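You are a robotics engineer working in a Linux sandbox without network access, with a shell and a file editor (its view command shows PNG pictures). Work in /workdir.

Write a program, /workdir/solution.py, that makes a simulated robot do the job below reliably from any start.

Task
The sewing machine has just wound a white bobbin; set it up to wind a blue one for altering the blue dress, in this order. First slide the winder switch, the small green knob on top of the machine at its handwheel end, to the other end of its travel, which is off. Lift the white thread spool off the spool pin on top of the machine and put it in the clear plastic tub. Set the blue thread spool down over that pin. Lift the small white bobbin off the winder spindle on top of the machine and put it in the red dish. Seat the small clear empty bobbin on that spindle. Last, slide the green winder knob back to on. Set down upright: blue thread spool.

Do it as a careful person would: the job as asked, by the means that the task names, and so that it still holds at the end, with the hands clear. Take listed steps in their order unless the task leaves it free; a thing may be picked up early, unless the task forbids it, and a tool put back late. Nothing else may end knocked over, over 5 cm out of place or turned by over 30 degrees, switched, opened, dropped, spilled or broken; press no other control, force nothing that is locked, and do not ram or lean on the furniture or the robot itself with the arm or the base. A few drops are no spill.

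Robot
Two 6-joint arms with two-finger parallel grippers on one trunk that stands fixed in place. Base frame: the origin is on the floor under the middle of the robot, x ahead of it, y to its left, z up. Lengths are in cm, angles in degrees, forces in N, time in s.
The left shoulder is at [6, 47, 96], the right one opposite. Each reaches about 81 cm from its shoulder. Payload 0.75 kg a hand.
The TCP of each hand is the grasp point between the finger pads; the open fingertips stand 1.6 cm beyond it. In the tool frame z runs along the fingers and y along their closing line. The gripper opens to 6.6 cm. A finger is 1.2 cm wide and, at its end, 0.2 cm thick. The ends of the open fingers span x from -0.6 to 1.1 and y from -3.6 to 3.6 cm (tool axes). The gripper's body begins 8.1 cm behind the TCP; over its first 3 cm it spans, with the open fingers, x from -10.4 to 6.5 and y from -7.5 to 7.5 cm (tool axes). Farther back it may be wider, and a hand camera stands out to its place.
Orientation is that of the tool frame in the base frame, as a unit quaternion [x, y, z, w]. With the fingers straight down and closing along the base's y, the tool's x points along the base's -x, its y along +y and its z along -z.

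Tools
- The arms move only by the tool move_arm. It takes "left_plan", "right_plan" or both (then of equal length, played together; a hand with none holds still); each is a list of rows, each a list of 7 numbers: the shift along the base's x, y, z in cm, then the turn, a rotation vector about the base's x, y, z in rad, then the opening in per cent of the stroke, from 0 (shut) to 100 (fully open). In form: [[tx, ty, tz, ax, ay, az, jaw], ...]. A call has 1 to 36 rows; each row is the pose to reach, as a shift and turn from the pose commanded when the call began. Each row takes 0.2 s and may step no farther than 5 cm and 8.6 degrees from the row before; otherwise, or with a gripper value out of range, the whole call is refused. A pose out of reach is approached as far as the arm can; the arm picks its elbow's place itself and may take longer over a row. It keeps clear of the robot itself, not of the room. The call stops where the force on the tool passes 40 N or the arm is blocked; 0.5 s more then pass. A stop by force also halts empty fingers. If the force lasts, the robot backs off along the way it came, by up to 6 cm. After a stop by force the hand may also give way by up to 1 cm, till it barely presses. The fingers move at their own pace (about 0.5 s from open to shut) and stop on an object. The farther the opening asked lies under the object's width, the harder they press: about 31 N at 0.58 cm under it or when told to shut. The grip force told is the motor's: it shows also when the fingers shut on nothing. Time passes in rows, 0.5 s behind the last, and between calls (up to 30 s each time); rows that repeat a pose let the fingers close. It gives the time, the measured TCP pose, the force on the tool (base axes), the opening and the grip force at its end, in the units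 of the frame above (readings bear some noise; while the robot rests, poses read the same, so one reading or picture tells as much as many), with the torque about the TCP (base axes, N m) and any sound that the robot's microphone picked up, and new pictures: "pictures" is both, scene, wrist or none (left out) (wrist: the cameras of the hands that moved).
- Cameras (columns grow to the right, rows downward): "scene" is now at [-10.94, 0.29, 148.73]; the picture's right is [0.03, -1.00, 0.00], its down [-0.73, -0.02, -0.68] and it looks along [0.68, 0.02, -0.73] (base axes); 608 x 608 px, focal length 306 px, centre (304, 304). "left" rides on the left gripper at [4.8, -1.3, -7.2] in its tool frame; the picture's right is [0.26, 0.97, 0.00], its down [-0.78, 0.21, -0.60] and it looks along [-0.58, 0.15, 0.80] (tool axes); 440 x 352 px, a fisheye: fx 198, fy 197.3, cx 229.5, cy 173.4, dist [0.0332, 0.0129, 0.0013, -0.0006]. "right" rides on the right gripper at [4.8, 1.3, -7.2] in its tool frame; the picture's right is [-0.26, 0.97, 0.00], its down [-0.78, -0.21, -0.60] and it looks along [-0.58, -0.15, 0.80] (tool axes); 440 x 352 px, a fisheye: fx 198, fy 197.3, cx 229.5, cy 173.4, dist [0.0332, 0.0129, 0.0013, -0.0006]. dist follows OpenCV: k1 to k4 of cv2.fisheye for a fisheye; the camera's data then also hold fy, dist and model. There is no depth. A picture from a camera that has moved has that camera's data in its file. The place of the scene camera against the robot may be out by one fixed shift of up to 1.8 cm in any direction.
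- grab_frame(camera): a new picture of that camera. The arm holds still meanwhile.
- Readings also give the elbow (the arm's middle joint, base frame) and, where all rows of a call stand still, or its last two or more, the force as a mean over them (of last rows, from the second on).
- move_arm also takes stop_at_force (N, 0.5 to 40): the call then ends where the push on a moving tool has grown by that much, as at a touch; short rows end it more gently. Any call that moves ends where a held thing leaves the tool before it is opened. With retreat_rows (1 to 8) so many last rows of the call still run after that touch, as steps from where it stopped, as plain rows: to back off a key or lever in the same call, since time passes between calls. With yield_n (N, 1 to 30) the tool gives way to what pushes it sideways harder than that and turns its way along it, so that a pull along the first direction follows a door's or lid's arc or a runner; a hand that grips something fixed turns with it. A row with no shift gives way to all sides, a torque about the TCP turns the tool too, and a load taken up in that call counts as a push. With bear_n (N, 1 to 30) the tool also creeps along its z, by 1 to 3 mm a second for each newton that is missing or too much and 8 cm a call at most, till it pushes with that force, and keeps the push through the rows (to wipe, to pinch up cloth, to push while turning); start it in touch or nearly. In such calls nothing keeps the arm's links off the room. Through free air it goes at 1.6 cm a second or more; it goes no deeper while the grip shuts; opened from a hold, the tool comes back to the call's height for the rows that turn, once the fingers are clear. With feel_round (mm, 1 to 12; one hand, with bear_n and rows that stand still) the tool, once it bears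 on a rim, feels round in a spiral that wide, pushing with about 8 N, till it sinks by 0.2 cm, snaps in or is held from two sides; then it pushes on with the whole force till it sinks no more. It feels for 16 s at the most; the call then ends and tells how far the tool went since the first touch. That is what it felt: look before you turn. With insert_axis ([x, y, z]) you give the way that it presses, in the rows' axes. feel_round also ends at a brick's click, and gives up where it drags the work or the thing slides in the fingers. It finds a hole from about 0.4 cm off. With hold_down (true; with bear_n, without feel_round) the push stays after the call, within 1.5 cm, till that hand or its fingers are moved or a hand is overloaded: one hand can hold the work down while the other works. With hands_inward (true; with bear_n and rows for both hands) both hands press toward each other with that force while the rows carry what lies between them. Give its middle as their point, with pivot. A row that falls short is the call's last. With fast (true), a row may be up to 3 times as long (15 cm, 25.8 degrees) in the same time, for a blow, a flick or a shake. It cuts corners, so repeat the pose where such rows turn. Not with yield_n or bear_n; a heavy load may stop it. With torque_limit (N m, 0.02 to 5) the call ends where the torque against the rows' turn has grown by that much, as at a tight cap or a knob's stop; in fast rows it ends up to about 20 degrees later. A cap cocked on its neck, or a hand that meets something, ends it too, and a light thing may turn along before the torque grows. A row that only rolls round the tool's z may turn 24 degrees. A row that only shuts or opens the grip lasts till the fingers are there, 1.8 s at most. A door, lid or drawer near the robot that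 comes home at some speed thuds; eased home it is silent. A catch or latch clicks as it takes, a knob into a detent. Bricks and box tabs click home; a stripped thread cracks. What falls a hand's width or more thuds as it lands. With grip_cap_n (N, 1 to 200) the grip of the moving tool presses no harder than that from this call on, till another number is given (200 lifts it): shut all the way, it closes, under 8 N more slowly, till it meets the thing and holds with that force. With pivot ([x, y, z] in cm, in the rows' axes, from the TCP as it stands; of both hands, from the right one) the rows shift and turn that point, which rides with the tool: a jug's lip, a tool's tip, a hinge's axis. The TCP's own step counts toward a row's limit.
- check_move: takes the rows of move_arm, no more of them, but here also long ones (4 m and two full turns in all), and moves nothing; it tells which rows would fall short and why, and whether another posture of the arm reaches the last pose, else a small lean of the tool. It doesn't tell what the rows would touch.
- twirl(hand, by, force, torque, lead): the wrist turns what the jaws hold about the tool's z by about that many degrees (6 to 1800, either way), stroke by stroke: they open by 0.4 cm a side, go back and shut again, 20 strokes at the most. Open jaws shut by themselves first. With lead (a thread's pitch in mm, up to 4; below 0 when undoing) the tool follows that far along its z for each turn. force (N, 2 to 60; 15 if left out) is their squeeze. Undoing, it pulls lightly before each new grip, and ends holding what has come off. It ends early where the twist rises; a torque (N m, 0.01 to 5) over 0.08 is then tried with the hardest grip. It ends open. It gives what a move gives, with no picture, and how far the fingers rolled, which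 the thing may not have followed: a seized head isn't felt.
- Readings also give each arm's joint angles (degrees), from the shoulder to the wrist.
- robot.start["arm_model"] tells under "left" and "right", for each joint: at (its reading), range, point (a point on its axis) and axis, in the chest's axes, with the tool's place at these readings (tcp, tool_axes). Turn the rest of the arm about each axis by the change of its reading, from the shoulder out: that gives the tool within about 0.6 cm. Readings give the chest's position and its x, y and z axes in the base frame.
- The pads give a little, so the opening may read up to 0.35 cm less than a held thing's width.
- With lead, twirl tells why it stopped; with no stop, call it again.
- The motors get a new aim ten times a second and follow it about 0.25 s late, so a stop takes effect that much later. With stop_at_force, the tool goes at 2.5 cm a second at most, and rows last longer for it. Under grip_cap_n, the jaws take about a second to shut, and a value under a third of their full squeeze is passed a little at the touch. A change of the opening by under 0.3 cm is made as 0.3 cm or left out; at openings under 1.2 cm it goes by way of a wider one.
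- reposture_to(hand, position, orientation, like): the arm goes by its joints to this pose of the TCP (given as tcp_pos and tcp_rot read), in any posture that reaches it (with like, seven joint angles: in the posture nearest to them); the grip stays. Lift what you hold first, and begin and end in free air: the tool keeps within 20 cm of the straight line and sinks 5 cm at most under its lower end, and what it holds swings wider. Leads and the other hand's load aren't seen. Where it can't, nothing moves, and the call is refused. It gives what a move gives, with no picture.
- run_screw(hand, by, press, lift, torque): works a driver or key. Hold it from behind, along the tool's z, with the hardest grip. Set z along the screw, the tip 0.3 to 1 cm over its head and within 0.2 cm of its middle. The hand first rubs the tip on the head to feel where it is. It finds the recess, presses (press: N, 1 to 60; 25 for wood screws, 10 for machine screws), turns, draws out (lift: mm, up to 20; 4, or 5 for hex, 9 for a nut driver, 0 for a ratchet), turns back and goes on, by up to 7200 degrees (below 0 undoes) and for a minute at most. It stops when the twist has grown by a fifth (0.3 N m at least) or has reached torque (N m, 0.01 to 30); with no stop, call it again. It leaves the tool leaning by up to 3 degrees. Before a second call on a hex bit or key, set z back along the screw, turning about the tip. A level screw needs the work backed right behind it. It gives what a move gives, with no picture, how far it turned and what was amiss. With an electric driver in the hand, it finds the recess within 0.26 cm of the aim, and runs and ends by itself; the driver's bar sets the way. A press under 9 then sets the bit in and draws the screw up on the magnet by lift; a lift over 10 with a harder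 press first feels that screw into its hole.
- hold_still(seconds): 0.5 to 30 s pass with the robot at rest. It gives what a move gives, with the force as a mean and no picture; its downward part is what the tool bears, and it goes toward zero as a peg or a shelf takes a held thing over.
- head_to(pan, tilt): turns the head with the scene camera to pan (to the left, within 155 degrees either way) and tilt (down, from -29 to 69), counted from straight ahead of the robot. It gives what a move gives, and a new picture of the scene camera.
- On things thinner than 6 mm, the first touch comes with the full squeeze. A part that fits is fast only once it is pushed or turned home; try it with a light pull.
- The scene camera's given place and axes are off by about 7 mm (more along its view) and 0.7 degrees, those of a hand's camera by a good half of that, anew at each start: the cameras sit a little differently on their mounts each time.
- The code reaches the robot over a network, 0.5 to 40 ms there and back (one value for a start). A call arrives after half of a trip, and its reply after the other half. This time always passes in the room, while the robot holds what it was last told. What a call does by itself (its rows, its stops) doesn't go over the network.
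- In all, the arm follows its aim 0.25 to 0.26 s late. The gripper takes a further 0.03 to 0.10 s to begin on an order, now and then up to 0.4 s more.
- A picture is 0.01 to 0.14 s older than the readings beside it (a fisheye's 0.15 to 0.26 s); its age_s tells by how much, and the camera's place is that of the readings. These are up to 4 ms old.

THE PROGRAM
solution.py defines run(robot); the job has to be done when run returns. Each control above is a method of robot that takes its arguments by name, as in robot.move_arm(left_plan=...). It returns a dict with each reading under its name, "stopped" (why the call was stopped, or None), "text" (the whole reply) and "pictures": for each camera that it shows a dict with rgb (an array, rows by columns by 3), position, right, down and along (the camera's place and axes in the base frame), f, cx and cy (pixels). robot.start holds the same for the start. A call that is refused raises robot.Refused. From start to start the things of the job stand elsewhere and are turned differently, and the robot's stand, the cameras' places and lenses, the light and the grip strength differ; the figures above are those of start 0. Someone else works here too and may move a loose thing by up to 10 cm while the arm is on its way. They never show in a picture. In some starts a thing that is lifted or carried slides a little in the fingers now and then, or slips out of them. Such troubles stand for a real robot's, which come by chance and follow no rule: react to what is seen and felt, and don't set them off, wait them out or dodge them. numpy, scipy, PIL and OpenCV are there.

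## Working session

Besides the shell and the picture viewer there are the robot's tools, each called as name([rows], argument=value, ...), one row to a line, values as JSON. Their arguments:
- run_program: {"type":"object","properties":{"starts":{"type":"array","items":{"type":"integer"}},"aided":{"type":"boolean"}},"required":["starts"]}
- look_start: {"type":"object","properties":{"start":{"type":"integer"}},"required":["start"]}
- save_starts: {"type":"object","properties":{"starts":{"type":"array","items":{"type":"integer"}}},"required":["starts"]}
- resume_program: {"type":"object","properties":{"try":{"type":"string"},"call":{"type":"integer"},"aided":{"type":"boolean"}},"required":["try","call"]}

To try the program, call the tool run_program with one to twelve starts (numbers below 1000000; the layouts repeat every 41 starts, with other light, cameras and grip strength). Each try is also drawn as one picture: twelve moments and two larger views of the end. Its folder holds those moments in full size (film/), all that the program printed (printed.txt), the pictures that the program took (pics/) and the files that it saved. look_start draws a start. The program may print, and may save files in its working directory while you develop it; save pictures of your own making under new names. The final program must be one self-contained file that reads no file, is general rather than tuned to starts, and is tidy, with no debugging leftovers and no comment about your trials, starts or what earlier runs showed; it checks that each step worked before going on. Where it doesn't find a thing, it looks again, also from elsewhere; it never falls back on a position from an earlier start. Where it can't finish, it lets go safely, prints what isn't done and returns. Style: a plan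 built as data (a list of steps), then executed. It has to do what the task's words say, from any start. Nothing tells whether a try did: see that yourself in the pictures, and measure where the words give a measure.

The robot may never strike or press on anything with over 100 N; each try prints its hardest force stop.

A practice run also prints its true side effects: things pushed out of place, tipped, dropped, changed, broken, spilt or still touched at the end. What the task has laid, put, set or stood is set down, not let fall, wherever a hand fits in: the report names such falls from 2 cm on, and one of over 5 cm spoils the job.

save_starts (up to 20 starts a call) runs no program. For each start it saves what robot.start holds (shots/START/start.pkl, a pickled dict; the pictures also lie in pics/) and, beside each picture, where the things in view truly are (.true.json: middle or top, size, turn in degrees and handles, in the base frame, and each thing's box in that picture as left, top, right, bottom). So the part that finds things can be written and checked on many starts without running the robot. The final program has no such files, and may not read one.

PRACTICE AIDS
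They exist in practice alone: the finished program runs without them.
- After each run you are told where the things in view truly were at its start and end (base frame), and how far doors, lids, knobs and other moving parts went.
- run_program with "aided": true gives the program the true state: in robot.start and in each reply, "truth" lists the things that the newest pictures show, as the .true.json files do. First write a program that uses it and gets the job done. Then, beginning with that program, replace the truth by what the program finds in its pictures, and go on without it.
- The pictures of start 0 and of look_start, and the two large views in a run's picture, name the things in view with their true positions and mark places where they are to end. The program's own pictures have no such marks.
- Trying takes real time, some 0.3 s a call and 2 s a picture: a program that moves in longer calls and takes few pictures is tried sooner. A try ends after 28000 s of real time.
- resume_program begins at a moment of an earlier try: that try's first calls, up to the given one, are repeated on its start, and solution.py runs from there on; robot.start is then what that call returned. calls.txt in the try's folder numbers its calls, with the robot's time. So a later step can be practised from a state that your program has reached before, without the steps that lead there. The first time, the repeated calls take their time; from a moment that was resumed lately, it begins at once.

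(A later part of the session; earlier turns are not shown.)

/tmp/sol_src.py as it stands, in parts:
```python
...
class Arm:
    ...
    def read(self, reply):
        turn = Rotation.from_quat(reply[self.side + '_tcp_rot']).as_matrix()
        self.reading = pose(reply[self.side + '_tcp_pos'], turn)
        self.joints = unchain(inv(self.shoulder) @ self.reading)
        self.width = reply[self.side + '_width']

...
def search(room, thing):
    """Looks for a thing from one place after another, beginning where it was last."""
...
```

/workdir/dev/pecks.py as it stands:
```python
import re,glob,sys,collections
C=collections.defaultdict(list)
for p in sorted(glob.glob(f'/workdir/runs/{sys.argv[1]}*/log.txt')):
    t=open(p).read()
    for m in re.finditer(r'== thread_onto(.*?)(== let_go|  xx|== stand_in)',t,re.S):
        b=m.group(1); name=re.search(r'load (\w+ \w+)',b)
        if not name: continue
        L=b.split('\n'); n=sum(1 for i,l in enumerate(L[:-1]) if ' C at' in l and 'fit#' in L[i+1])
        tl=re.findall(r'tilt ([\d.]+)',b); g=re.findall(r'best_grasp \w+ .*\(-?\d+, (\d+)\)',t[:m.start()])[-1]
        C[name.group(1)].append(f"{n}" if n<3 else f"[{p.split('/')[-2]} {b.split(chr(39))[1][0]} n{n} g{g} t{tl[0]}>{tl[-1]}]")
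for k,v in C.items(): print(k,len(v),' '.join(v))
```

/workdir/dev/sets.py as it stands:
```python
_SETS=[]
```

run_program(starts=[30011,30112,30213,30314,30415,30516,30617,30718,30819,30920,31021,31122])

```text
start 30011: the program ran to its end; ended at 362 s after 164 calls; force stops 0; side effects: none; picture: runs/023_start30011/film.png
truly, at the start (base frame, cm): winder switch middle [51.0, -17.2, 104.9], slid to 1.4 (shut 0.0, open 1.4); thread spool middle [53.0, -6.0, 106.4], turned -90.0 degrees; notions tub middle [48.6, 49.7, 78.5], turned -136.0 degrees; thread spool middle [52.8, -33.6, 78.1], turned -139.0 degrees; spool pin top [53.0, -6.0, 104.3], turned -90.0 degrees; wound bobbin middle [51.0, -14.5, 105.0], turned -90.0 degrees; pin dish middle [40.6, -37.9, 77.5], turned 59.0 degrees; empty bobbin middle [57.7, -26.0, 76.6], turned 144.0 degrees; bobbin winder top [51.0, -14.5, 104.4], turned -90.0 degrees; handwheel middle [51.5, -22.1, 98.8], turned to -0.0 degrees (shut 0.0, open 360.0); stitch pattern dial middle [43.8, -14.3, 98.1], turned to 0.0 degrees (shut 0.0, open 90.0); stitch length dial middle [43.8, -14.3, 90.5], turned to 0.0 degrees (shut 0.0, open 180.0)
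truly, at the end (base frame, cm): winder switch middle [51.0, -17.2, 104.9], slid to 1.4 (shut 0.0, open 1.4); thread spool middle [48.7, 49.8, 78.5], turned -80.0 degrees; notions tub middle [48.8, 49.7, 78.5], turned -136.0 degrees; thread spool middle [53.0, -6.1, 106.4], turned -159.0 degrees; spool pin top [53.0, -6.0, 104.3], turned -90.0 degrees; wound bobbin middle [40.7, -37.5, 78.9], turned 180.0 degrees; pin dish middle [40.6, -37.9, 77.5], turned 59.0 degrees; empty bobbin middle [51.0, -14.5, 105.0], turned 114.0 degrees; bobbin winder top [51.0, -14.5, 104.4], turned -90.0 degrees; handwheel middle [51.5, -22.1, 98.8], turned to 0.0 degrees (shut 0.0, open 360.0); stitch pattern dial middle [43.8, -14.2, 98.1], turned to 0.0 degrees (shut 0.0, open 90.0); power switch middle [48.0, -21.1, 86.4], slid to -0.0 (shut 0.0, open 1.4); stitch length dial middle [43.8, -14.2, 90.5], turned to 0.0 degrees (shut 0.0, open 180.0)
truly, parts that move: winder switch slides from 0 (shut) to 14 (open) mm: 14 at the start, -0 to 14 on the way, 14 at the end; handwheel turns from 0 (shut) to 360 (open) degrees: -0 at the start, -0 to -0 on the way, 0 at the end; stitch pattern dial turns from 0 (shut) to 90 (open) degrees: 0 at the start, 0 to 0 on the way, 0 at the end; stitch length dial turns from 0 (shut) to 180 (open) degrees: 0 at the start, 0 to 0 on the way, 0 at the end; reverse lever slides from 0 (shut) to 12 (open) mm: -0 at the start, -0 to -0 on the way, -0 at the end; presser foot lever turns from 0 (shut) to 20 (open) degrees: 19.9 at the start, 19.7 to 19.9 on the way, 19.7 at the end; start button slides from 0 (shut) to 2 (open) mm: -0 at the start, -0 to -0 on the way, -0 at the end; power switch slides from 0 (shut) to 14 (open) mm: -0 at the start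, -0 to -0 on the way, -0 at the end
done: the machine is set up to wind the blue bobbin
calls 164 cpu 86 troubles []

start 30112: the program ran to its end; ended at 332 s after 151 calls; force stops 0; side effects: none; picture: runs/023_start30112/film.png
truly, at the start (base frame, cm): thread spool middle [53.0, -6.0, 106.4], turned -90.0 degrees; notions tub middle [43.6, 43.5, 78.5], turned -168.0 degrees; thread spool middle [52.8, -27.3, 78.1], turned 132.0 degrees; spool pin top [53.0, -6.0, 104.3], turned -90.0 degrees; wound bobbin middle [51.0, -14.5, 105.0], turned -90.0 degrees; pin dish middle [40.4, -40.1, 77.5], turned -33.0 degrees; empty bobbin middle [54.5, -40.9, 76.6], turned 80.0 degrees; bobbin winder top [51.0, -14.5, 104.4], turned -90.0 degrees; handwheel middle [51.5, -22.1, 98.8], turned to -0.0 degrees (shut 0.0, open 360.0); stitch pattern dial middle [43.8, -14.3, 98.1], turned to 0.0 degrees (shut 0.0, open 90.0); power switch middle [48.0, -21.1, 86.4], slid to -0.0 (shut 0.0, open 1.4); stitch length dial middle [43.8, -14.3, 90.5], turned to 0.0 degrees (shut 0.0, open 180.0)
truly, at the end (base frame, cm): thread spool middle [43.8, 43.5, 78.5], turned -110.0 degrees; notions tub middle [43.8, 43.5, 78.5], turned -167.0 degrees; thread spool middle [53.1, -6.0, 106.4], turned 122.0 degrees; spool pin top [53.0, -6.0, 104.3], turned -90.0 degrees; wound bobbin middle [40.4, -40.3, 79.0], turned -80.0 degrees; pin dish middle [40.4, -40.1, 77.5], turned -33.0 degrees; empty bobbin middle [51.0, -14.5, 105.0], turned 76.0 degrees; bobbin winder top [51.0, -14.5, 104.4], turned -90.0 degrees; handwheel middle [51.5, -22.1, 98.8], turned to 0.0 degrees (shut 0.0, open 360.0); stitch pattern dial middle [43.8, -14.2, 98.1],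 turned to 0.0 degrees (shut 0.0, open 90.0); power switch middle [48.0, -21.1, 86.4], slid to -0.0 (shut 0.0, open 1.4); stitch length dial middle [43.8, -14.2, 90.5], turned to 0.0 degrees (shut 0.0, open 180.0)
truly, parts that move: handwheel turns from 0 (shut) to 360 (open) degrees: -0 at the start, -0 to -0 on the way, 0 at the end; stitch pattern dial turns from 0 (shut) to 90 (open) degrees: 0 at the start, 0 to 0 on the way, 0 at the end; power switch slides from 0 (shut) to 14 (open) mm: -0 at the start, -0 to -0 on the way, -0 at the end; stitch length dial turns from 0 (shut) to 180 (open) degrees: 0 at the start, 0 to 0 on the way, 0 at the end; reverse lever slides from 0 (shut) to 12 (open) mm: -0 at the start, -0 to -0 on the way, -0 at the end; presser foot lever turns from 0 (shut) to 20 (open) degrees: 19.9 at the start, 19.7 to 19.9 on the way, 19.7 at the end; start button slides from 0 (shut) to 2 (open) mm: -0 at the start, -0 to -0 on the way, -0 at the end; winder switch slides from 0 (shut) to 14 (open) mm: 14 at the start, -0 to 14 on the way, 14 at the end
done: the machine is set up to wind the blue bobbin
calls 151 cpu 85 troubles []

start 30213: the program ran to its end; ended at 472 s after 199 calls; force stops 0; side effects: none; picture: runs/023_start30213/film.png
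truly, at the start (base frame, cm): thread spool middle [45.3, 29.7, 106.4], turned -45.0 degrees; notions tub middle [-1.8, 68.4, 78.5], turned 63.0 degrees; thread spool middle [47.0, 8.1, 78.1], turned -162.0 degrees; spool pin top [45.3, 29.7, 104.3], turned -45.0 degrees; wound bobbin middle [49.9, 22.3, 105.0], turned -45.0 degrees; pin dish middle [61.2, -5.7, 77.5], turned 170.0 degrees; empty bobbin middle [55.0, 8.5, 76.6], turned 82.0 degrees; bobbin winder top [49.9, 22.3, 104.4], turned -45.0 degrees; presser foot lever middle [35.7, 32.6, 93.8], turned to 19.9 degrees (shut 0.0, open 20.0); reverse lever middle [39.6, 23.9, 96.9], slid to -0.0 (shut 0.0, open 1.2); sewing machine middle [39.4, 33.1, 92.7], turned -45.0 degrees; bobbin cover middle [29.5, 33.8, 83.3], slid to 0.0 (shut 0.0, open 3.8); stitch pattern dial middle [44.6, 17.4, 98.1], turned to 0.0 degrees (shut 0.0, open 90.0); stitch length dial middle [44.6, 17.4, 90.5], turned to 0.0 degrees (shut 0.0, open 180.0); handwheel middle [55.6, 17.2, 98.8], turned to -0.0 degrees (shut 0.0, open 360.0)
truly, at the end (base frame, cm): winder switch middle [51.8, 20.4, 104.9], slid to 1.4 (shut 0.0, open 1.4); notions tub middle [-1.8, 68.5, 78.5], turned 63.0 degrees; thread spool middle [45.2, 29.7, 106.4], turned 149.0 degrees; spool pin top [45.3, 29.7, 104.3], turned -45.0 degrees; wound bobbin middle [61.3, -5.6, 79.0], turned 35.0 degrees; pin dish middle [61.2, -5.7, 77.5], turned 170.0 degrees; empty bobbin middle [49.9, 22.3, 105.0], turned 30.0 degrees; bobbin winder top [49.9, 22.3, 104.4], turned -45.0 degrees; start button middle [29.4, 36.2, 93.1], slid to -0.0 (shut 0.0, open 0.2); presser foot lever middle [35.7, 32.6, 93.8], turned to 19.6 degrees (shut 0.0, open 20.0); reverse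 lever middle [39.6, 23.9, 96.9], slid to -0.0 (shut 0.0, open 1.2); sewing machine middle [39.4, 33.1, 92.7], turned -45.0 degrees; winder spindle middle [49.9, 22.3, 104.8], turned to 1.4 degrees (shut 0.0, open 360.0); bobbin cover middle [29.5, 33.8, 83.3], slid to 0.0 (shut 0.0, open 3.8); stitch pattern dial middle [44.6, 17.4, 98.1], turned to 0.0 degrees (shut 0.0, open 90.0); stitch length dial middle [44.6, 17.4, 90.5], turned to 0.0 degrees (shut 0.0, open 180.0)
truly, parts that move: presser foot lever turns from 0 (shut) to 20 (open) degrees: 19.9 at the start, 19.6 to 19.9 on the way, 19.6 at the end; reverse lever slides from 0 (shut) to 12 (open) mm: -0 at the start, -0 to -0 on the way, -0 at the end; bobbin cover slides from 0 (shut) to 38 (open) mm: 0 at the start, 0 to 0 on the way, 0 at the end; stitch pattern dial turns from 0 (shut) to 90 (open) degrees: 0 at the start, 0 to 0 on the way, 0 at the end; stitch length dial turns from 0 (shut) to 180 (open) degrees: 0 at the start, 0 to 0 on the way, 0 at the end; handwheel turns from 0 (shut) to 360 (open) degrees: -0 at the start, -0 to -0 on the way, -0 at the end; winder switch slides from 0 (shut) to 14 (open) mm: 14 at the start, -0 to 14 on the way, 14 at the end; start button slides from 0 (shut) to 2 (open) mm: -0 at the start, -0 to -0 on the way, -0 at the end
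done: the machine is set up to wind the blue bobbin
calls 199 cpu 118 troubles []

start 30314: the program ran to its end; ended at 292 s after 130 calls; force stops 0; side effects: none; picture: runs/023_start30314/film.png
truly, at the start (base frame, cm): thread spool middle [47.4, -62.9, 106.4], turned -135.0 degrees; notions tub middle [72.9, -21.8, 78.5], turned -51.0 degrees; thread spool middle [34.6, -77.7, 78.1], turned 93.0 degrees; spool pin top [47.4, -62.9, 104.3], turned -135.0 degrees; pin dish middle [21.1, -77.5, 77.5], turned -133.0 degrees; empty bobbin middle [22.7, -85.8, 76.6], turned 169.0 degrees; bobbin winder top [40.0, -67.5, 104.4], turned -135.0 degrees; stitch pattern dial middle [35.0, -62.3, 98.1], turned to 0.0 degrees (shut 0.0, open 90.0); reverse lever middle [41.5, -57.2, 96.9], slid to -0.0 (shut 0.0, open 1.2); stitch length dial middle [35.0, -62.3, 90.5], turned to 0.0 degrees (shut 0.0, open 180.0); presser foot lever middle [50.3, -53.4, 93.8], turned to 19.9 degrees (shut 0.0, open 20.0); handwheel middle [34.9, -73.3, 98.8], turned to -0.0 degrees (shut 0.0, open 360.0); start button middle [53.8, -47.1, 93.1], slid to -0.0 (shut 0.0, open 0.2); sewing machine middle [50.7, -57.1, 92.7], turned -135.0 degrees; bobbin cover middle [51.4, -47.2, 83.3], slid to 0.0 (shut 0.0, open 3.8)
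truly, at the end (base frame, cm): winder switch middle [38.1, -69.5, 104.9], slid to 1.4 (shut 0.0, open 1.4); thread spool middle [73.0, -21.8, 78.5], turned -74.0 degrees; notions tub middle [73.0, -21.8, 78.5], turned -51.0 degrees; wound bobbin middle [21.2, -77.8, 79.0], turned -143.0 degrees; pin dish middle [21.1, -77.5, 77.5], turned -133.0 degrees; bobbin winder top [40.0, -67.6, 104.4], turned -135.0 degrees; stitch pattern dial middle [35.1, -62.3, 98.1], turned to 0.0 degrees (shut 0.0, open 90.0); reverse lever middle [41.6, -57.3, 96.9], slid to -0.0 (shut 0.0, open 1.2); stitch length dial middle [35.1, -62.3, 90.5], turned to 0.0 degrees (shut 0.0, open 180.0); presser foot lever middle [50.3, -53.4, 93.8], turned to 19.6 degrees (shut 0.0, open 20.0); handwheel middle [35.0, -73.3, 98.8], turned to -0.0 degrees (shut 0.0, open 360.0); start button middle [53.9, -47.1, 93.1], slid to -0.0 (shut 0.0, open 0.2); sewing machine middle [50.8, -57.1, 92.7], turned -135.0 degrees; bobbin cover middle [51.4, -47.2, 83.3], slid to 0.0 (shut 0.0, open 3.8)
truly, parts that move: stitch pattern dial turns from 0 (shut) to 90 (open) degrees: 0 at the start, 0 to 0 on the way, 0 at the end; reverse lever slides from 0 (shut) to 12 (open) mm: -0 at the start, -0 to -0 on the way, -0 at the end; stitch length dial turns from 0 (shut) to 180 (open) degrees: 0 at the start, 0 to 0 on the way, 0 at the end; presser foot lever turns from 0 (shut) to 20 (open) degrees: 19.9 at the start, 19.6 to 19.9 on the way, 19.6 at the end; handwheel turns from 0 (shut) to 360 (open) degrees: -0 at the start, -0 to -0 on the way, -0 at the end; start button slides from 0 (shut) to 2 (open) mm: -0 at the start, -0 to -0 on the way, -0 at the end; bobbin cover slides from 0 (shut) to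 38 (open) mm: 0 at the start, 0 to 0 on the way, 0 at the end; winder switch slides from 0 (shut) to 14 (open) mm: 14 at the start, -0 to 14 on the way, 14 at the end
done: the machine is set up to wind the blue bobbin
calls 130 cpu 64 troubles []

start 30415: the program ran to its end; ended at 358 s after 160 calls; force stops 0; side effects: none; picture: runs/023_start30415/film.png
truly, at the start (base frame, cm): winder switch middle [51.0, -17.2, 104.9], slid to 1.4 (shut 0.0, open 1.4); thread spool middle [53.0, -6.0, 106.4], turned -90.0 degrees; notions tub middle [42.8, 60.4, 78.5], turned -138.0 degrees; thread spool middle [44.0, -24.7, 78.1], turned 106.0 degrees; spool pin top [53.0, -6.0, 104.3], turned -90.0 degrees; wound bobbin middle [51.0, -14.5, 105.0], turned -90.0 degrees; pin dish middle [48.9, -40.4, 77.5], turned -71.0 degrees; empty bobbin middle [54.3, -28.1, 76.6], turned -10.0 degrees; bobbin winder top [51.0, -14.5, 104.4], turned -90.0 degrees; handwheel middle [51.5, -22.1, 98.8], turned to -0.0 degrees (shut 0.0, open 360.0); stitch pattern dial middle [43.8, -14.3, 98.1], turned to 0.0 degrees (shut 0.0, open 90.0); stitch length dial middle [43.8, -14.3, 90.5], turned to 0.0 degrees (shut 0.0, open 180.0)
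truly, at the end (base frame, cm): winder switch middle [51.0, -17.2, 104.9], slid to 1.4 (shut 0.0, open 1.4); thread spool middle [43.2, 60.5, 78.5], turned -79.0 degrees; notions tub middle [43.0, 60.4, 78.5], turned -138.0 degrees; thread spool middle [53.1, -6.0, 106.4], turned 86.0 degrees; spool pin top [53.0, -6.0, 104.3], turned -90.0 degrees; wound bobbin middle [49.1, -40.2, 79.0], turned -102.0 degrees; pin dish middle [48.9, -40.4, 77.5], turned -71.0 degrees; empty bobbin middle [51.0, -14.5, 105.0], turned -19.0 degrees; bobbin winder top [51.0, -14.5, 104.4], turned -90.0 degrees; handwheel middle [51.5, -22.1, 98.8], turned to -0.0 degrees (shut 0.0, open 360.0); stitch pattern dial middle [43.8, -14.2, 98.1], turned to 0.0 degrees (shut 0.0, open 90.0); power switch middle [48.0, -21.1, 86.4], slid to -0.0 (shut 0.0, open 1.4); stitch length dial middle [43.8, -14.2, 90.5], turned to 0.0 degrees (shut 0.0, open 180.0)
truly, parts that move: winder switch slides from 0 (shut) to 14 (open) mm: 14 at the start, -0 to 14 on the way, 14 at the end; handwheel turns from 0 (shut) to 360 (open) degrees: -0 at the start, -0 to -0 on the way, -0 at the end; stitch pattern dial turns from 0 (shut) to 90 (open) degrees: 0 at the start, 0 to 0 on the way, 0 at the end; stitch length dial turns from 0 (shut) to 180 (open) degrees: 0 at the start, 0 to 0 on the way, 0 at the end; reverse lever slides from 0 (shut) to 12 (open) mm: -0 at the start, -0 to -0 on the way, -0 at the end; presser foot lever turns from 0 (shut) to 20 (open) degrees: 19.9 at the start, 19.6 to 19.9 on the way, 19.6 at the end; needle slides from 0 (shut) to 29 (open) mm: 0.9 at the start, 0.9 to 1.2 on the way, 1.2 at the end; power switch slides from 0 (shut) to 14 (open) mm: -0 at the start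, -0 to -0 on the way, -0 at the end
done: the machine is set up to wind the blue bobbin
calls 160 cpu 91 troubles []

start 30516: the program ran to its end; ended at 378 s after 179 calls; force stops 0; side effects: none; picture: runs/023_start30516/film.png
truly, at the start (base frame, cm): winder switch middle [41.0, -17.2, 104.9], slid to 1.4 (shut 0.0, open 1.4); thread spool middle [43.0, -6.0, 106.4], turned -90.0 degrees; notions tub middle [40.6, 59.3, 78.5], turned 116.0 degrees; thread spool middle [37.6, -27.7, 78.1], turned 114.0 degrees; spool pin top [43.0, -6.0, 104.3], turned -90.0 degrees; wound bobbin middle [41.0, -14.5, 105.0], turned -90.0 degrees; pin dish middle [30.2, -39.9, 77.5], turned -167.0 degrees; empty bobbin middle [39.8, -41.3, 76.6], turned -70.0 degrees; bobbin winder top [41.0, -14.5, 104.4], turned -90.0 degrees; handwheel middle [41.5, -22.1, 98.8], turned to -0.0 degrees (shut 0.0, open 360.0); winder spindle middle [41.0, -14.5, 104.8], turned to -0.0 degrees (shut 0.0, open 360.0); stitch pattern dial middle [33.8, -14.3, 98.1], turned to 0.0 degrees (shut 0.0, open 90.0); power switch middle [38.0, -21.1, 86.4], slid to -0.0 (shut 0.0, open 1.4); stitch length dial middle [33.8, -14.3, 90.5], turned to 0.0 degrees (shut 0.0, open 180.0); start button middle [36.3, 9.8, 93.1], slid to -0.0 (shut 0.0, open 0.2)
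truly, at the end (base frame, cm): winder switch middle [41.0, -17.2, 104.9], slid to 1.4 (shut 0.0, open 1.4); thread spool middle [39.7, 59.0, 78.5], turned -22.0 degrees; notions tub middle [40.6, 59.4, 78.5], turned 116.0 degrees; thread spool middle [43.0, -6.0, 106.4], turned 84.0 degrees; spool pin top [43.0, -6.0, 104.3], turned -90.0 degrees; wound bobbin middle [30.3, -39.9, 79.0], turned -61.0 degrees; pin dish middle [30.2, -39.9, 77.5], turned -167.0 degrees; empty bobbin middle [41.0, -14.5, 105.0], turned 70.0 degrees; bobbin winder top [41.0, -14.5, 104.4], turned -90.0 degrees; handwheel middle [41.5, -22.1, 98.8], turned to 0.0 degrees (shut 0.0, open 360.0); winder spindle middle [41.0, -14.5, 104.8], turned to 7.3 degrees (shut 0.0, open 360.0); stitch pattern dial middle [33.8, -14.2, 98.1], turned to 0.0 degrees (shut 0.0, open 90.0); power switch middle [38.0, -21.1, 86.4], slid to -0.0 (shut 0.0, open 1.4); stitch length dial middle [33.8, -14.2, 90.5], turned to 0.0 degrees (shut 0.0, open 180.0); start button middle [36.3, 9.8, 93.1], slid to -0.0 (shut 0.0, open 0.2)
truly, parts that move: winder switch slides from 0 (shut) to 14 (open) mm: 14 at the start, -0 to 14 on the way, 14 at the end; handwheel turns from 0 (shut) to 360 (open) degrees: -0 at the start, -0 to -0 on the way, 0 at the end; winder spindle turns from 0 (shut) to 360 (open) degrees: -0 at the start, -0.3 to 7.6 on the way, 7.3 at the end; stitch pattern dial turns from 0 (shut) to 90 (open) degrees: 0 at the start, 0 to 0 on the way, 0 at the end; power switch slides from 0 (shut) to 14 (open) mm: -0 at the start, -0 to -0 on the way, -0 at the end; stitch length dial turns from 0 (shut) to 180 (open) degrees: 0 at the start, 0 to 0 on the way, 0 at the end; start button slides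 from 0 (shut) to 2 (open) mm: -0 at the start, -0 to -0 on the way, -0 at the end; reverse lever slides from 0 (shut) to 12 (open) mm: -0 at the start, -0 to -0 on the way, -0 at the end
done: the machine is set up to wind the blue bobbin
calls 179 cpu 95 troubles []

start 30617: the program ran to its end; ended at 337 s after 151 calls; force stops 0; side effects: none; picture: runs/023_start30617/film.png
truly, at the start (base frame, cm): winder switch middle [51.0, -17.2, 104.9], slid to 1.4 (shut 0.0, open 1.4); thread spool middle [53.0, -6.0, 106.4], turned -90.0 degrees; notions tub middle [39.3, 54.9, 78.5], turned 20.0 degrees; thread spool middle [54.5, -30.3, 78.1], turned 158.0 degrees; spool pin top [53.0, -6.0, 104.3], turned -90.0 degrees; wound bobbin middle [51.0, -14.5, 105.0], turned -90.0 degrees; pin dish middle [43.1, -38.4, 77.5], turned 130.0 degrees; empty bobbin middle [55.5, -39.1, 76.6], turned -34.0 degrees; bobbin winder top [51.0, -14.5, 104.4], turned -90.0 degrees; handwheel middle [51.5, -22.1, 98.8], turned to -0.0 degrees (shut 0.0, open 360.0); stitch pattern dial middle [43.8, -14.3, 98.1], turned to 0.0 degrees (shut 0.0, open 90.0); power switch middle [48.0, -21.1, 86.4], slid to -0.0 (shut 0.0, open 1.4); stitch length dial middle [43.8, -14.3, 90.5], turned to 0.0 degrees (shut 0.0, open 180.0)
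truly, at the end (base frame, cm): winder switch middle [51.0, -17.2, 104.9], slid to 1.4 (shut 0.0, open 1.4); thread spool middle [39.5, 54.9, 78.5], turned -90.0 degrees; notions tub middle [39.4, 54.9, 78.5], turned 20.0 degrees; thread spool middle [53.1, -6.0, 106.4], turned 108.0 degrees; spool pin top [53.0, -6.0, 104.3], turned -90.0 degrees; wound bobbin middle [43.2, -38.6, 79.0], turned -103.0 degrees; pin dish middle [43.1, -38.4, 77.5], turned 130.0 degrees; empty bobbin middle [51.0, -14.5, 105.0], turned 47.0 degrees; bobbin winder top [51.0, -14.5, 104.4], turned -90.0 degrees; handwheel middle [51.5, -22.1, 98.8], turned to 0.0 degrees (shut 0.0, open 360.0); stitch pattern dial middle [43.8, -14.3, 98.1], turned to 0.0 degrees (shut 0.0, open 90.0); power switch middle [48.0, -21.1, 86.4], slid to -0.0 (shut 0.0, open 1.4); stitch length dial middle [43.8, -14.3, 90.5], turned to 0.0 degrees (shut 0.0, open 180.0)
truly, parts that move: winder switch slides from 0 (shut) to 14 (open) mm: 14 at the start, -0 to 14 on the way, 14 at the end; handwheel turns from 0 (shut) to 360 (open) degrees: -0 at the start, -0 to -0 on the way, 0 at the end; stitch pattern dial turns from 0 (shut) to 90 (open) degrees: 0 at the start, 0 to 0 on the way, 0 at the end; power switch slides from 0 (shut) to 14 (open) mm: -0 at the start, -0 to -0 on the way, -0 at the end; stitch length dial turns from 0 (shut) to 180 (open) degrees: 0 at the start, 0 to 0 on the way, 0 at the end; reverse lever slides from 0 (shut) to 12 (open) mm: -0 at the start, -0 to -0 on the way, -0 at the end; presser foot lever turns from 0 (shut) to 20 (open) degrees: 19.9 at the start, 19.7 to 19.9 on the way, 19.7 at the end; winder spindle turns from 0 (shut) to 360 (open) degrees: -0 at the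 start, -0.7 to 0.6 on the way, 0.5 at the end
done: the machine is set up to wind the blue bobbin
calls 151 cpu 85 troubles []

start 30718: the program ran to its end; ended at 407 s after 187 calls; force stops 0; side effects: none; picture: runs/023_start30718/film.png
truly, at the start (base frame, cm): winder switch middle [51.0, -17.2, 104.9], slid to 1.4 (shut 0.0, open 1.4); thread spool middle [53.0, -6.0, 106.4], turned -90.0 degrees; notions tub middle [40.6, 53.1, 78.5], turned -143.0 degrees; thread spool middle [47.3, -30.0, 78.1], turned -124.0 degrees; spool pin top [53.0, -6.0, 104.3], turned -90.0 degrees; wound bobbin middle [51.0, -14.5, 105.0], turned -90.0 degrees; pin dish middle [42.4, -40.8, 77.5], turned 169.0 degrees; empty bobbin middle [49.3, -24.3, 76.6], turned 100.0 degrees; bobbin winder top [51.0, -14.5, 104.4], turned -90.0 degrees; handwheel middle [51.5, -22.1, 98.8], turned to -0.0 degrees (shut 0.0, open 360.0); stitch pattern dial middle [43.8, -14.3, 98.1], turned to 0.0 degrees (shut 0.0, open 90.0); power switch middle [48.0, -21.1, 86.4], slid to -0.0 (shut 0.0, open 1.4); stitch length dial middle [43.8, -14.3, 90.5], turned to 0.0 degrees (shut 0.0, open 180.0)
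truly, at the end (base frame, cm): winder switch middle [51.0, -17.2, 104.9], slid to 1.4 (shut 0.0, open 1.4); thread spool middle [40.8, 53.0, 78.5], turned -79.0 degrees; notions tub middle [40.7, 53.1, 78.5], turned -143.0 degrees; thread spool middle [53.0, -6.1, 106.4], turned -84.0 degrees; spool pin top [53.0, -6.0, 104.3], turned -90.0 degrees; wound bobbin middle [42.6, -40.6, 79.0], turned -108.0 degrees; pin dish middle [42.4, -40.8, 77.5], turned 169.0 degrees; empty bobbin middle [51.0, -14.5, 105.0], turned 118.0 degrees; bobbin winder top [51.0, -14.5, 104.4], turned -90.0 degrees; handwheel middle [51.5, -22.1, 98.8], turned to -0.0 degrees (shut 0.0, open 360.0); stitch pattern dial middle [43.8, -14.3, 98.1], turned to 0.0 degrees (shut 0.0, open 90.0); power switch middle [48.0, -21.1, 86.4], slid to -0.0 (shut 0.0, open 1.4); stitch length dial middle [43.8, -14.3, 90.5], turned to 0.0 degrees (shut 0.0, open 180.0)
truly, parts that move: winder switch slides from 0 (shut) to 14 (open) mm: 14 at the start, -0 to 14 on the way, 14 at the end; handwheel turns from 0 (shut) to 360 (open) degrees: -0 at the start, -0 to -0 on the way, -0 at the end; stitch pattern dial turns from 0 (shut) to 90 (open) degrees: 0 at the start, 0 to 0 on the way, 0 at the end; power switch slides from 0 (shut) to 14 (open) mm: -0 at the start, -0 to -0 on the way, -0 at the end; stitch length dial turns from 0 (shut) to 180 (open) degrees: 0 at the start, 0 to 0 on the way, 0 at the end; reverse lever slides from 0 (shut) to 12 (open) mm: -0 at the start, -0 to -0 on the way, -0 at the end; presser foot lever turns from 0 (shut) to 20 (open) degrees: 19.9 at the start, 19.6 to 19.9 on the way, 19.6 at the end; winder spindle turns from 0 (shut) to 360 (open) degrees: -0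 at the start, -1.2 to 8.6 on the way, 8.4 at the end
done: the machine is set up to wind the blue bobbin
calls 187 cpu 109 troubles []

start 30819: the program ran to its end; ended at 368 s after 163 calls; force stops 0; side effects: none; picture: runs/023_start30819/film.png
truly, at the start (base frame, cm): winder switch middle [56.0, -22.2, 104.9], slid to 1.4 (shut 0.0, open 1.4); thread spool middle [58.0, -11.0, 106.4], turned -90.0 degrees; notions tub middle [53.0, 45.4, 78.5], turned -128.0 degrees; thread spool middle [60.2, -41.7, 78.1], turned -37.0 degrees; spool pin top [58.0, -11.0, 104.3], turned -90.0 degrees; wound bobbin middle [56.0, -19.5, 105.0], turned -90.0 degrees; pin dish middle [44.6, -44.2, 77.5], turned 31.0 degrees; empty bobbin middle [59.8, -48.0, 76.6], turned 71.0 degrees; bobbin winder top [56.0, -19.5, 104.4], turned -90.0 degrees; handwheel middle [56.5, -27.1, 98.8], turned to -0.0 degrees (shut 0.0, open 360.0); stitch pattern dial middle [48.8, -19.3, 98.1], turned to 0.0 degrees (shut 0.0, open 90.0); stitch length dial middle [48.8, -19.3, 90.5], turned to 0.0 degrees (shut 0.0, open 180.0)
truly, at the end (base frame, cm): winder switch middle [56.0, -22.2, 104.9], slid to 1.4 (shut 0.0, open 1.4); thread spool middle [53.5, 45.3, 78.5], turned -78.0 degrees; notions tub middle [53.3, 45.4, 78.5], turned -128.0 degrees; thread spool middle [58.0, -11.0, 106.4], turned 30.0 degrees; spool pin top [58.0, -11.0, 104.3], turned -90.0 degrees; wound bobbin middle [44.6, -44.2, 79.0], turned -114.0 degrees; pin dish middle [44.6, -44.2, 77.5], turned 31.0 degrees; empty bobbin middle [56.0, -19.5, 105.0], turned 162.0 degrees; bobbin winder top [56.0, -19.5, 104.4], turned -90.0 degrees; handwheel middle [56.5, -27.1, 98.8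], turned to -0.0 degrees (shut 0.0, open 360.0); stitch pattern dial middle [48.8, -19.3, 98.1], turned to 0.0 degrees (shut 0.0, open 90.0); stitch length dial middle [48.8, -19.3, 90.5], turned to 0.0 degrees (shut 0.0, open 180.0)
truly, parts that move: winder switch slides from 0 (shut) to 14 (open) mm: 14 at the start, -0 to 14 on the way, 14 at the end; handwheel turns from 0 (shut) to 360 (open) degrees: -0 at the start, -0 to -0 on the way, -0 at the end; stitch pattern dial turns from 0 (shut) to 90 (open) degrees: 0 at the start, 0 to 0 on the way, 0 at the end; stitch length dial turns from 0 (shut) to 180 (open) degrees: 0 at the start, 0 to 0 on the way, 0 at the end; reverse lever slides from 0 (shut) to 12 (open) mm: -0 at the start, -0 to -0 on the way, -0 at the end; presser foot lever turns from 0 (shut) to 20 (open) degrees: 19.9 at the start, 19.7 to 19.9 on the way, 19.7 at the end; start button slides from 0 (shut) to 2 (open) mm: -0 at the start, -0 to -0 on the way, -0 at the end; winder spindle turns from 0 (shut) to 360 (open) degrees: -0 at the start, -0.4 to -0 on the way, -0 at the end
done: the machine is set up to wind the blue bobbin
calls 163 cpu 86 troubles []

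start 30920: the program ran to its end; ended at 424 s after 176 calls; force stops 0; side effects: none; picture: runs/023_start30920/film.png
truly, at the start (base frame, cm): winder switch middle [51.0, -17.2, 104.9], slid to 1.4 (shut 0.0, open 1.4); thread spool middle [53.0, -6.0, 106.4], turned -90.0 degrees; notions tub middle [44.4, 34.9, 78.5], turned 102.0 degrees; thread spool middle [49.5, -25.1, 78.1], turned 3.0 degrees; spool pin top [53.0, -6.0, 104.3], turned -90.0 degrees; wound bobbin middle [51.0, -14.5, 105.0], turned -90.0 degrees; pin dish middle [44.2, -37.8, 77.5], turned 176.0 degrees; empty bobbin middle [56.4, -37.1, 76.6], turned -139.0 degrees; bobbin winder top [51.0, -14.5, 104.4], turned -90.0 degrees; handwheel middle [51.5, -22.1, 98.8], turned to -0.0 degrees (shut 0.0, open 360.0); stitch pattern dial middle [43.8, -14.3, 98.1], turned to 0.0 degrees (shut 0.0, open 90.0); stitch length dial middle [43.8, -14.3, 90.5], turned to 0.0 degrees (shut 0.0, open 180.0)
truly, at the end (base frame, cm): winder switch middle [51.0, -17.2, 104.9], slid to 1.4 (shut 0.0, open 1.4); thread spool middle [44.5, 34.4, 78.5], turned -14.0 degrees; notions tub middle [44.6, 34.8, 78.5], turned 102.0 degrees; thread spool middle [53.0, -5.9, 106.4], turned -66.0 degrees; spool pin top [53.0, -6.0, 104.3], turned -90.0 degrees; wound bobbin middle [44.2, -37.8, 79.0], turned -171.0 degrees; pin dish middle [44.2, -37.8, 77.5], turned 176.0 degrees; empty bobbin middle [51.0, -14.5, 105.0], turned -140.0 degrees; bobbin winder top [51.0, -14.5, 104.4], turned -90.0 degrees; handwheel middle [51.5, -22.1, 98.8], turned to 0.0 degrees (shut 0.0, open 360.0); stitch pattern dial middle [43.8, -14.3, 98.1], turned to 0.0 degrees (shut 0.0, open 90.0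); power switch middle [48.0, -21.1, 86.4], slid to -0.0 (shut 0.0, open 1.4); stitch length dial middle [43.8, -14.3, 90.5], turned to 0.0 degrees (shut 0.0, open 180.0)
truly, parts that move: winder switch slides from 0 (shut) to 14 (open) mm: 14 at the start, -0 to 14 on the way, 14 at the end; handwheel turns from 0 (shut) to 360 (open) degrees: -0 at the start, -0 to -0 on the way, 0 at the end; stitch pattern dial turns from 0 (shut) to 90 (open) degrees: 0 at the start, 0 to 0 on the way, 0 at the end; stitch length dial turns from 0 (shut) to 180 (open) degrees: 0 at the start, 0 to 0 on the way, 0 at the end; reverse lever slides from 0 (shut) to 12 (open) mm: -0 at the start, -0 to -0 on the way, -0 at the end; presser foot lever turns from 0 (shut) to 20 (open) degrees: 19.9 at the start, 19.6 to 19.9 on the way, 19.6 at the end; start button slides from 0 (shut) to 2 (open) mm: -0 at the start, -0 to -0 on the way, -0 at the end; power switch slides from 0 (shut) to 14 (open) mm: -0 at the start, -0 to -0 on the way, -0 at the end
done: the machine is set up to wind the blue bobbin
calls 176 cpu 132 troubles ['c42 the white spool is no longer where it was']

start 31021: the program ran to its end; ended at 285 s after 120 calls; force stops 0; side effects: none; picture: runs/023_start31021/film.png
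truly, at the start (base frame, cm): winder switch middle [31.0, -83.6, 104.9], slid to 1.4 (shut 0.0, open 1.4); thread spool middle [40.3, -77.1, 106.4], turned -135.0 degrees; notions tub middle [74.2, -38.3, 78.5], turned 9.0 degrees; spool pin top [40.3, -77.1, 104.3], turned -135.0 degrees; wound bobbin middle [32.9, -81.7, 105.0], turned -135.0 degrees; pin dish middle [14.0, -86.0, 77.5], turned -179.0 degrees; empty bobbin middle [25.5, -90.0, 76.6], turned -150.0 degrees; bobbin winder top [32.9, -81.7, 104.4], turned -135.0 degrees; stitch pattern dial middle [28.0, -76.4, 98.1], turned to 0.0 degrees (shut 0.0, open 90.0); handwheel middle [27.8, -87.4, 98.8], turned to -0.0 degrees (shut 0.0, open 360.0); stitch length dial middle [28.0, -76.4, 90.5], turned to 0.0 degrees (shut 0.0, open 180.0); reverse lever middle [34.5, -71.4, 96.9], slid to -0.0 (shut 0.0, open 1.2); power switch middle [26.1, -84.2, 86.4], slid to -0.0 (shut 0.0, open 1.4); sewing machine middle [43.7, -71.2, 92.7], turned -135.0 degrees; presser foot lever middle [43.3, -67.6, 93.8], turned to 19.9 degrees (shut 0.0, open 20.0)
truly, at the end (base frame, cm): winder switch middle [31.0, -83.6, 104.9], slid to 1.4 (shut 0.0, open 1.4); thread spool middle [74.3, -38.2, 78.5], turned -85.0 degrees; notions tub middle [74.3, -38.2, 78.5], turned 9.0 degrees; thread spool middle [40.4, -77.1, 106.4], turned 44.0 degrees; spool pin top [40.3, -77.1, 104.3], turned -135.0 degrees; wound bobbin middle [14.1, -86.1, 79.0], turned -176.0 degrees; pin dish middle [14.0, -86.0, 77.5], turned -179.0 degrees; empty bobbin middle [32.9, -81.7, 105.0], turned 168.0 degrees; bobbin winder top [32.9, -81.7, 104.4], turned -135.0 degrees; stitch pattern dial middle [28.0, -76.4, 98.1], turned to 0.0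 degrees (shut 0.0, open 90.0); stitch length dial middle [28.0, -76.4, 90.5], turned to 0.0 degrees (shut 0.0, open 180.0); reverse lever middle [34.5, -71.4, 96.9], slid to -0.0 (shut 0.0, open 1.2); sewing machine middle [43.7, -71.2, 92.7], turned -135.0 degrees; presser foot lever middle [43.3, -67.5, 93.8], turned to 19.7 degrees (shut 0.0, open 20.0)
truly, parts that move: winder switch slides from 0 (shut) to 14 (open) mm: 14 at the start, -0 to 14 on the way, 14 at the end; stitch pattern dial turns from 0 (shut) to 90 (open) degrees: 0 at the start, 0 to 0 on the way, 0 at the end; handwheel turns from 0 (shut) to 360 (open) degrees: -0 at the start, -0 to -0 on the way, -0 at the end; stitch length dial turns from 0 (shut) to 180 (open) degrees: 0 at the start, 0 to 0 on the way, 0 at the end; reverse lever slides from 0 (shut) to 12 (open) mm: -0 at the start, -0 to -0 on the way, -0 at the end; power switch slides from 0 (shut) to 14 (open) mm: -0 at the start, -0 to -0 on the way, -0 at the end; presser foot lever turns from 0 (shut) to 20 (open) degrees: 19.9 at the start, 19.7 to 19.9 on the way, 19.7 at the end; presser foot slides from 0 (shut) to 10 (open) mm: 8.9 at the start, 8.9 to 8.9 on the way, 8.9 at the end
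done: the machine is set up to wind the blue bobbin
calls 120 cpu 72 troubles []

start 31122: the program ran to its end; ended at 337 s after 150 calls; force stops 0; side effects: none; picture: runs/023_start31122/film.png
truly, at the start (base frame, cm): winder switch middle [51.0, -17.2, 104.9], slid to 1.4 (shut 0.0, open 1.4); thread spool middle [53.0, -6.0, 106.4], turned -90.0 degrees; notions tub middle [42.0, 59.7, 78.5], turned 60.0 degrees; thread spool middle [46.7, -28.8, 78.1], turned -126.0 degrees; spool pin top [53.0, -6.0, 104.3], turned -90.0 degrees; wound bobbin middle [51.0, -14.5, 105.0], turned -90.0 degrees; pin dish middle [37.7, -38.6, 77.5], turned -111.0 degrees; empty bobbin middle [55.5, -44.5, 76.6], turned 153.0 degrees; bobbin winder top [51.0, -14.5, 104.4], turned -90.0 degrees; handwheel middle [51.5, -22.1, 98.8], turned to -0.0 degrees (shut 0.0, open 360.0); stitch pattern dial middle [43.8, -14.3, 98.1], turned to 0.0 degrees (shut 0.0, open 90.0); power switch middle [48.0, -21.1, 86.4], slid to -0.0 (shut 0.0, open 1.4); stitch length dial middle [43.8, -14.3, 90.5], turned to 0.0 degrees (shut 0.0, open 180.0)
truly, at the end (base frame, cm): winder switch middle [51.0, -17.2, 104.9], slid to 1.4 (shut 0.0, open 1.4); thread spool middle [42.2, 59.6, 78.5], turned -59.0 degrees; notions tub middle [42.2, 59.7, 78.5], turned 60.0 degrees; thread spool middle [53.0, -6.1, 106.4], turned -176.0 degrees; spool pin top [53.0, -6.0, 104.3], turned -90.0 degrees; wound bobbin middle [37.8, -38.6, 79.0], turned -69.0 degrees; pin dish middle [37.7, -38.6, 77.5], turned -110.0 degrees; empty bobbin middle [51.0, -14.5, 105.0], turned -136.0 degrees; bobbin winder top [51.0, -14.5, 104.4], turned -90.0 degrees; handwheel middle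 [51.5, -22.1, 98.8], turned to -0.0 degrees (shut 0.0, open 360.0); stitch pattern dial middle [43.8, -14.3, 98.1], turned to 0.0 degrees (shut 0.0, open 90.0); winder spindle middle [51.0, -14.5, 104.8], turned to -2.4 degrees (shut 0.0, open 360.0); power switch middle [48.0, -21.1, 86.4], slid to -0.0 (shut 0.0, open 1.4); stitch length dial middle [43.8, -14.3, 90.5], turned to 0.0 degrees (shut 0.0, open 180.0)
truly, parts that move: winder switch slides from 0 (shut) to 14 (open) mm: 14 at the start, -0 to 14 on the way, 14 at the end; handwheel turns from 0 (shut) to 360 (open) degrees: -0 at the start, -0 to -0 on the way, -0 at the end; stitch pattern dial turns from 0 (shut) to 90 (open) degrees: 0 at the start, 0 to 0 on the way, 0 at the end; power switch slides from 0 (shut) to 14 (open) mm: -0 at the start, -0 to -0 on the way, -0 at the end; stitch length dial turns from 0 (shut) to 180 (open) degrees: 0 at the start, 0 to 0 on the way, 0 at the end; reverse lever slides from 0 (shut) to 12 (open) mm: -0 at the start, -0 to -0 on the way, -0 at the end; presser foot lever turns from 0 (shut) to 20 (open) degrees: 19.9 at the start, 19.6 to 19.9 on the way, 19.6 at the end; winder spindle turns from 0 (shut) to 360 (open) degrees: -0 at the start, -2.4 to -0 on the way, -2.4 at the end
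done: the machine is set up to wind the blue bobbin
calls 150 cpu 85 troubles []
```

```bash
cd /workdir; cat > dev/slides.py <<'E'
import re,glob,sys,numpy as np
n=0
for p in sorted(glob.glob(f'/workdir/runs/{sys.argv[1]}*/log.txt')):
    t=open(p).read(); last=None; n+=1
    if 'INJECT' in t: continue
    for l in t.split('\n'):
        if l.startswith('== take'): last=None; 
        m=re.search(r'load (\w+ \w+) grip \[([^\]]*)\] tilt ([\d.]+)',l)
        c=re.search(r'call(\d+)',l)
        if c: call=c.group(1)
        s=re.search(r'(?:dark) share ([\d.]+)',l)
        if s: share=s.group(1)
        if m:
            g=np.array(m.group(2).split(),float); ti=float(m.group(3))
            if last is not None and (np.linalg.norm(g-last[0])>.3 or abs(ti-last[1])>5): print(p.split('/')[-2],call,m.group(1),last[0],last[1],last[2],'->',g,ti,share)
            last=g,ti,share
        if 'left the fingers' in l and 'XX' in l or '~~' in l and 'thud' in l: print(p.split('/')[-2],l[:150])
print(n)
E
python dev/slides.py '0[012][0-9]' | cut -c1-200; python dev/pecks.py '02[23]'
```

```text
008_start2 187 clear bobbin [ 0.34 -0.05  1.72] 15.3 0.77 -> [ 0.3  -0.07  2.2 ] 24.0 0.72
008_start6 56 white spool [ 0.26 -0.01  0.87] 49.7 0.97 -> [0.13 0.01 1.28] 54.9 0.68
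009_start13 148 clear bobbin [ 0.57 -0.03  1.61] 24.7 0.80 -> [ 0.48 -0.03  1.62] 17.9 0.86
009_start7 139 clear bobbin [ 0.7  -0.01  1.23] 49.7 0.82 -> [ 1.05 -0.02  1.01] 58.6 0.68
009_start7 143 clear bobbin [ 1.05 -0.02  1.01] 58.6 0.68 -> [ 0.83 -0.04  1.56] 66.4 0.21
009_start7 154 clear bobbin [ 0.69 -0.05  1.77] 64.2 0.46 -> [ 0.52 -0.06  1.78] 54.7 0.81
009_start7 201 clear bobbin [ 0.49 -0.06  1.79] 53.9 0.78 -> [ 0.64 -0.05  1.91] 48.8 0.87
009_start7 203 clear bobbin [ 0.64 -0.05  1.91] 48.8 0.87 -> [ 0.87 -0.03  1.68] 52.3 0.74
009_start7 205 clear bobbin [ 0.87 -0.03  1.68] 52.3 0.74 -> [ 1.04 -0.03  1.95] 65.7 0.83
009_start7 207 clear bobbin [ 1.04 -0.03  1.95] 65.7 0.83 -> [ 0.83 -0.04  1.86] 55.2 0.77
009_start7 220 clear bobbin [ 0.71 -0.06  2.04] 57.0 0.70 -> [ 0.89 -0.06  2.16] 65.4 0.74
009_start9 57 white spool [ 0.2  -0.    0.85] 50.6 0.88 -> [-0.58 -0.    0.77] 60.4 0.77
010_start12 35 white spool [ 0.28 -0.01  0.97] 57.2 0.84 -> [-0.16  0.01  0.79] 53.9 0.77
010_start12 91 white bobbin [ 0.5  -0.02  1.64] 19.2 0.76 -> [ 0.47 -0.03  1.54] 26.5 0.99
010_start14 139 clear bobbin [0.59 0.02 1.49] 30.9 0.95 -> [0.71 0.   1.84] 29.1 0.91
011_start18 57 white spool [ 0.37 -0.01  0.97] 48.0 0.80 -> [-0.36 -0.01  0.62] 53.0 0.84
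011_start28 59 white spool [ 0.17 -0.03  1.05] 61.0 0.97 -> [-1.39 -0.02  0.14] 60.8 0.20
011_start29 143 clear bobbin [0.87 0.01 1.09] 44.6 0.89 -> [ 1.14 -0.    0.92] 44.0 0.89
011_start29 167 clear bobbin [0.54 0.01 1.4 ] 24.6 0.88 -> [ 0.71 -0.    1.71] 23.3 0.88
014_start48 54 white spool [ 0.32 -0.02  1.07] 45.4 0.94 -> [ 0.5  -0.02  1.33] 43.4 0.87
014_start53 54 white spool [ 0.26 -0.01  0.9 ] 35.2 0.78 -> [ 0.46 -0.01  1.23] 34.7 0.92
014_start70 52 white spool [ 0.32 -0.    0.92] 49.9 0.85 -> [ 0.63 -0.01  1.26] 49.1 0.83
014_start84 129 clear bobbin [0.57 0.   1.37] 19.5 0.89 -> [0.8  0.02 1.7 ] 14.5 0.82
015_start2051 51 white spool [-0.04 -0.01  0.54] 44.6 0.90 -> [ 0.   -0.    0.61] 50.3 0.74
015_start2051 85 blue spool [ 0.14 -0.02  1.08] 52.5 0.94 -> [0.49 0.01 1.18] 50.7 0.95
019_start37 71 blue spool [ 0.29 -0.02  0.96] 30.4 0.94 -> [0.08 0.05 1.21] 28.4 0.62
019_start37 447 white bobbin [ 0.43 -0.01  1.59] 20.0 0.64 -> [ 0.21 -0.    1.68] 8.5 0.67
019_start37 566 white bobbin [ 0.46 -0.01  1.42] 20.0 0.41 -> [ 0.21 -0.02  1.48] 5.9 0.65
021_start119 93 white bobbin [0.23 0.04 2.02] 17.7 0.75 -> [0.52 0.03 1.61] 18.5 0.81
021_start160 162 clear bobbin [ 0.62 -0.02  1.47] 45.2 0.93 -> [0.41 0.03 1.85] 44.7 0.86
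021_start78 168 clear bobbin [0.28 0.02 1.76] 20.3 0.76 -> [0.22 0.03 1.77] 11.6 0.89
022_start201 175 clear bobbin [0.22 0.02 1.7 ] 19.8 0.76 -> [0.12 0.03 1.9 ] 13.2 0.94
023_start30213 162 clear bobbin [0.34 0.02 1.64] 21.1 0.78 -> [0.28 0.02 1.63] 10.8 0.88
023_start30819 30 white spool [ 0.1  -0.    0.89] 61.9 0.65 -> [1.24 0.01 1.34] 63.3 0.93
99
blue spool 14 1 1 1 1 1 1 1 1 1 1 1 1 1 1
clear bobbin 14 [022_start119 l n3 g20 t13.9>12.5] [022_start201 l n3 g20 t19.8>11.9] 1 1 [023_start30213 l n3 g20 t10.8>10.9] 1 1 1 1 [023_start30718 r n3 g30 t29.4>26.8] 1 1 1 1
```

```bash
cd /workdir; cat dev/mk.sh; dev/mk.sh final; wc solution.py; awk 'length>120' solution.py | wc -l; python -m py_compile solution.py && echo ok; grep -n -i -E "truth|harness|debug|open\(|imwrite|trial|start [0-9]|layout|TODO" solution.py | head -30
```

```text
#!/bin/bash
cd /workdir; cat dev/src/*.py > solution.py; [ "$1" = final ] || cat dev/wrap.py dev/sets.py >> solution.py; python -c "import ast;ast.parse(open('/workdir/solution.py').read())"; wc -l solution.py
1541 solution.py
 1541  9147 73892 solution.py
0
ok
```

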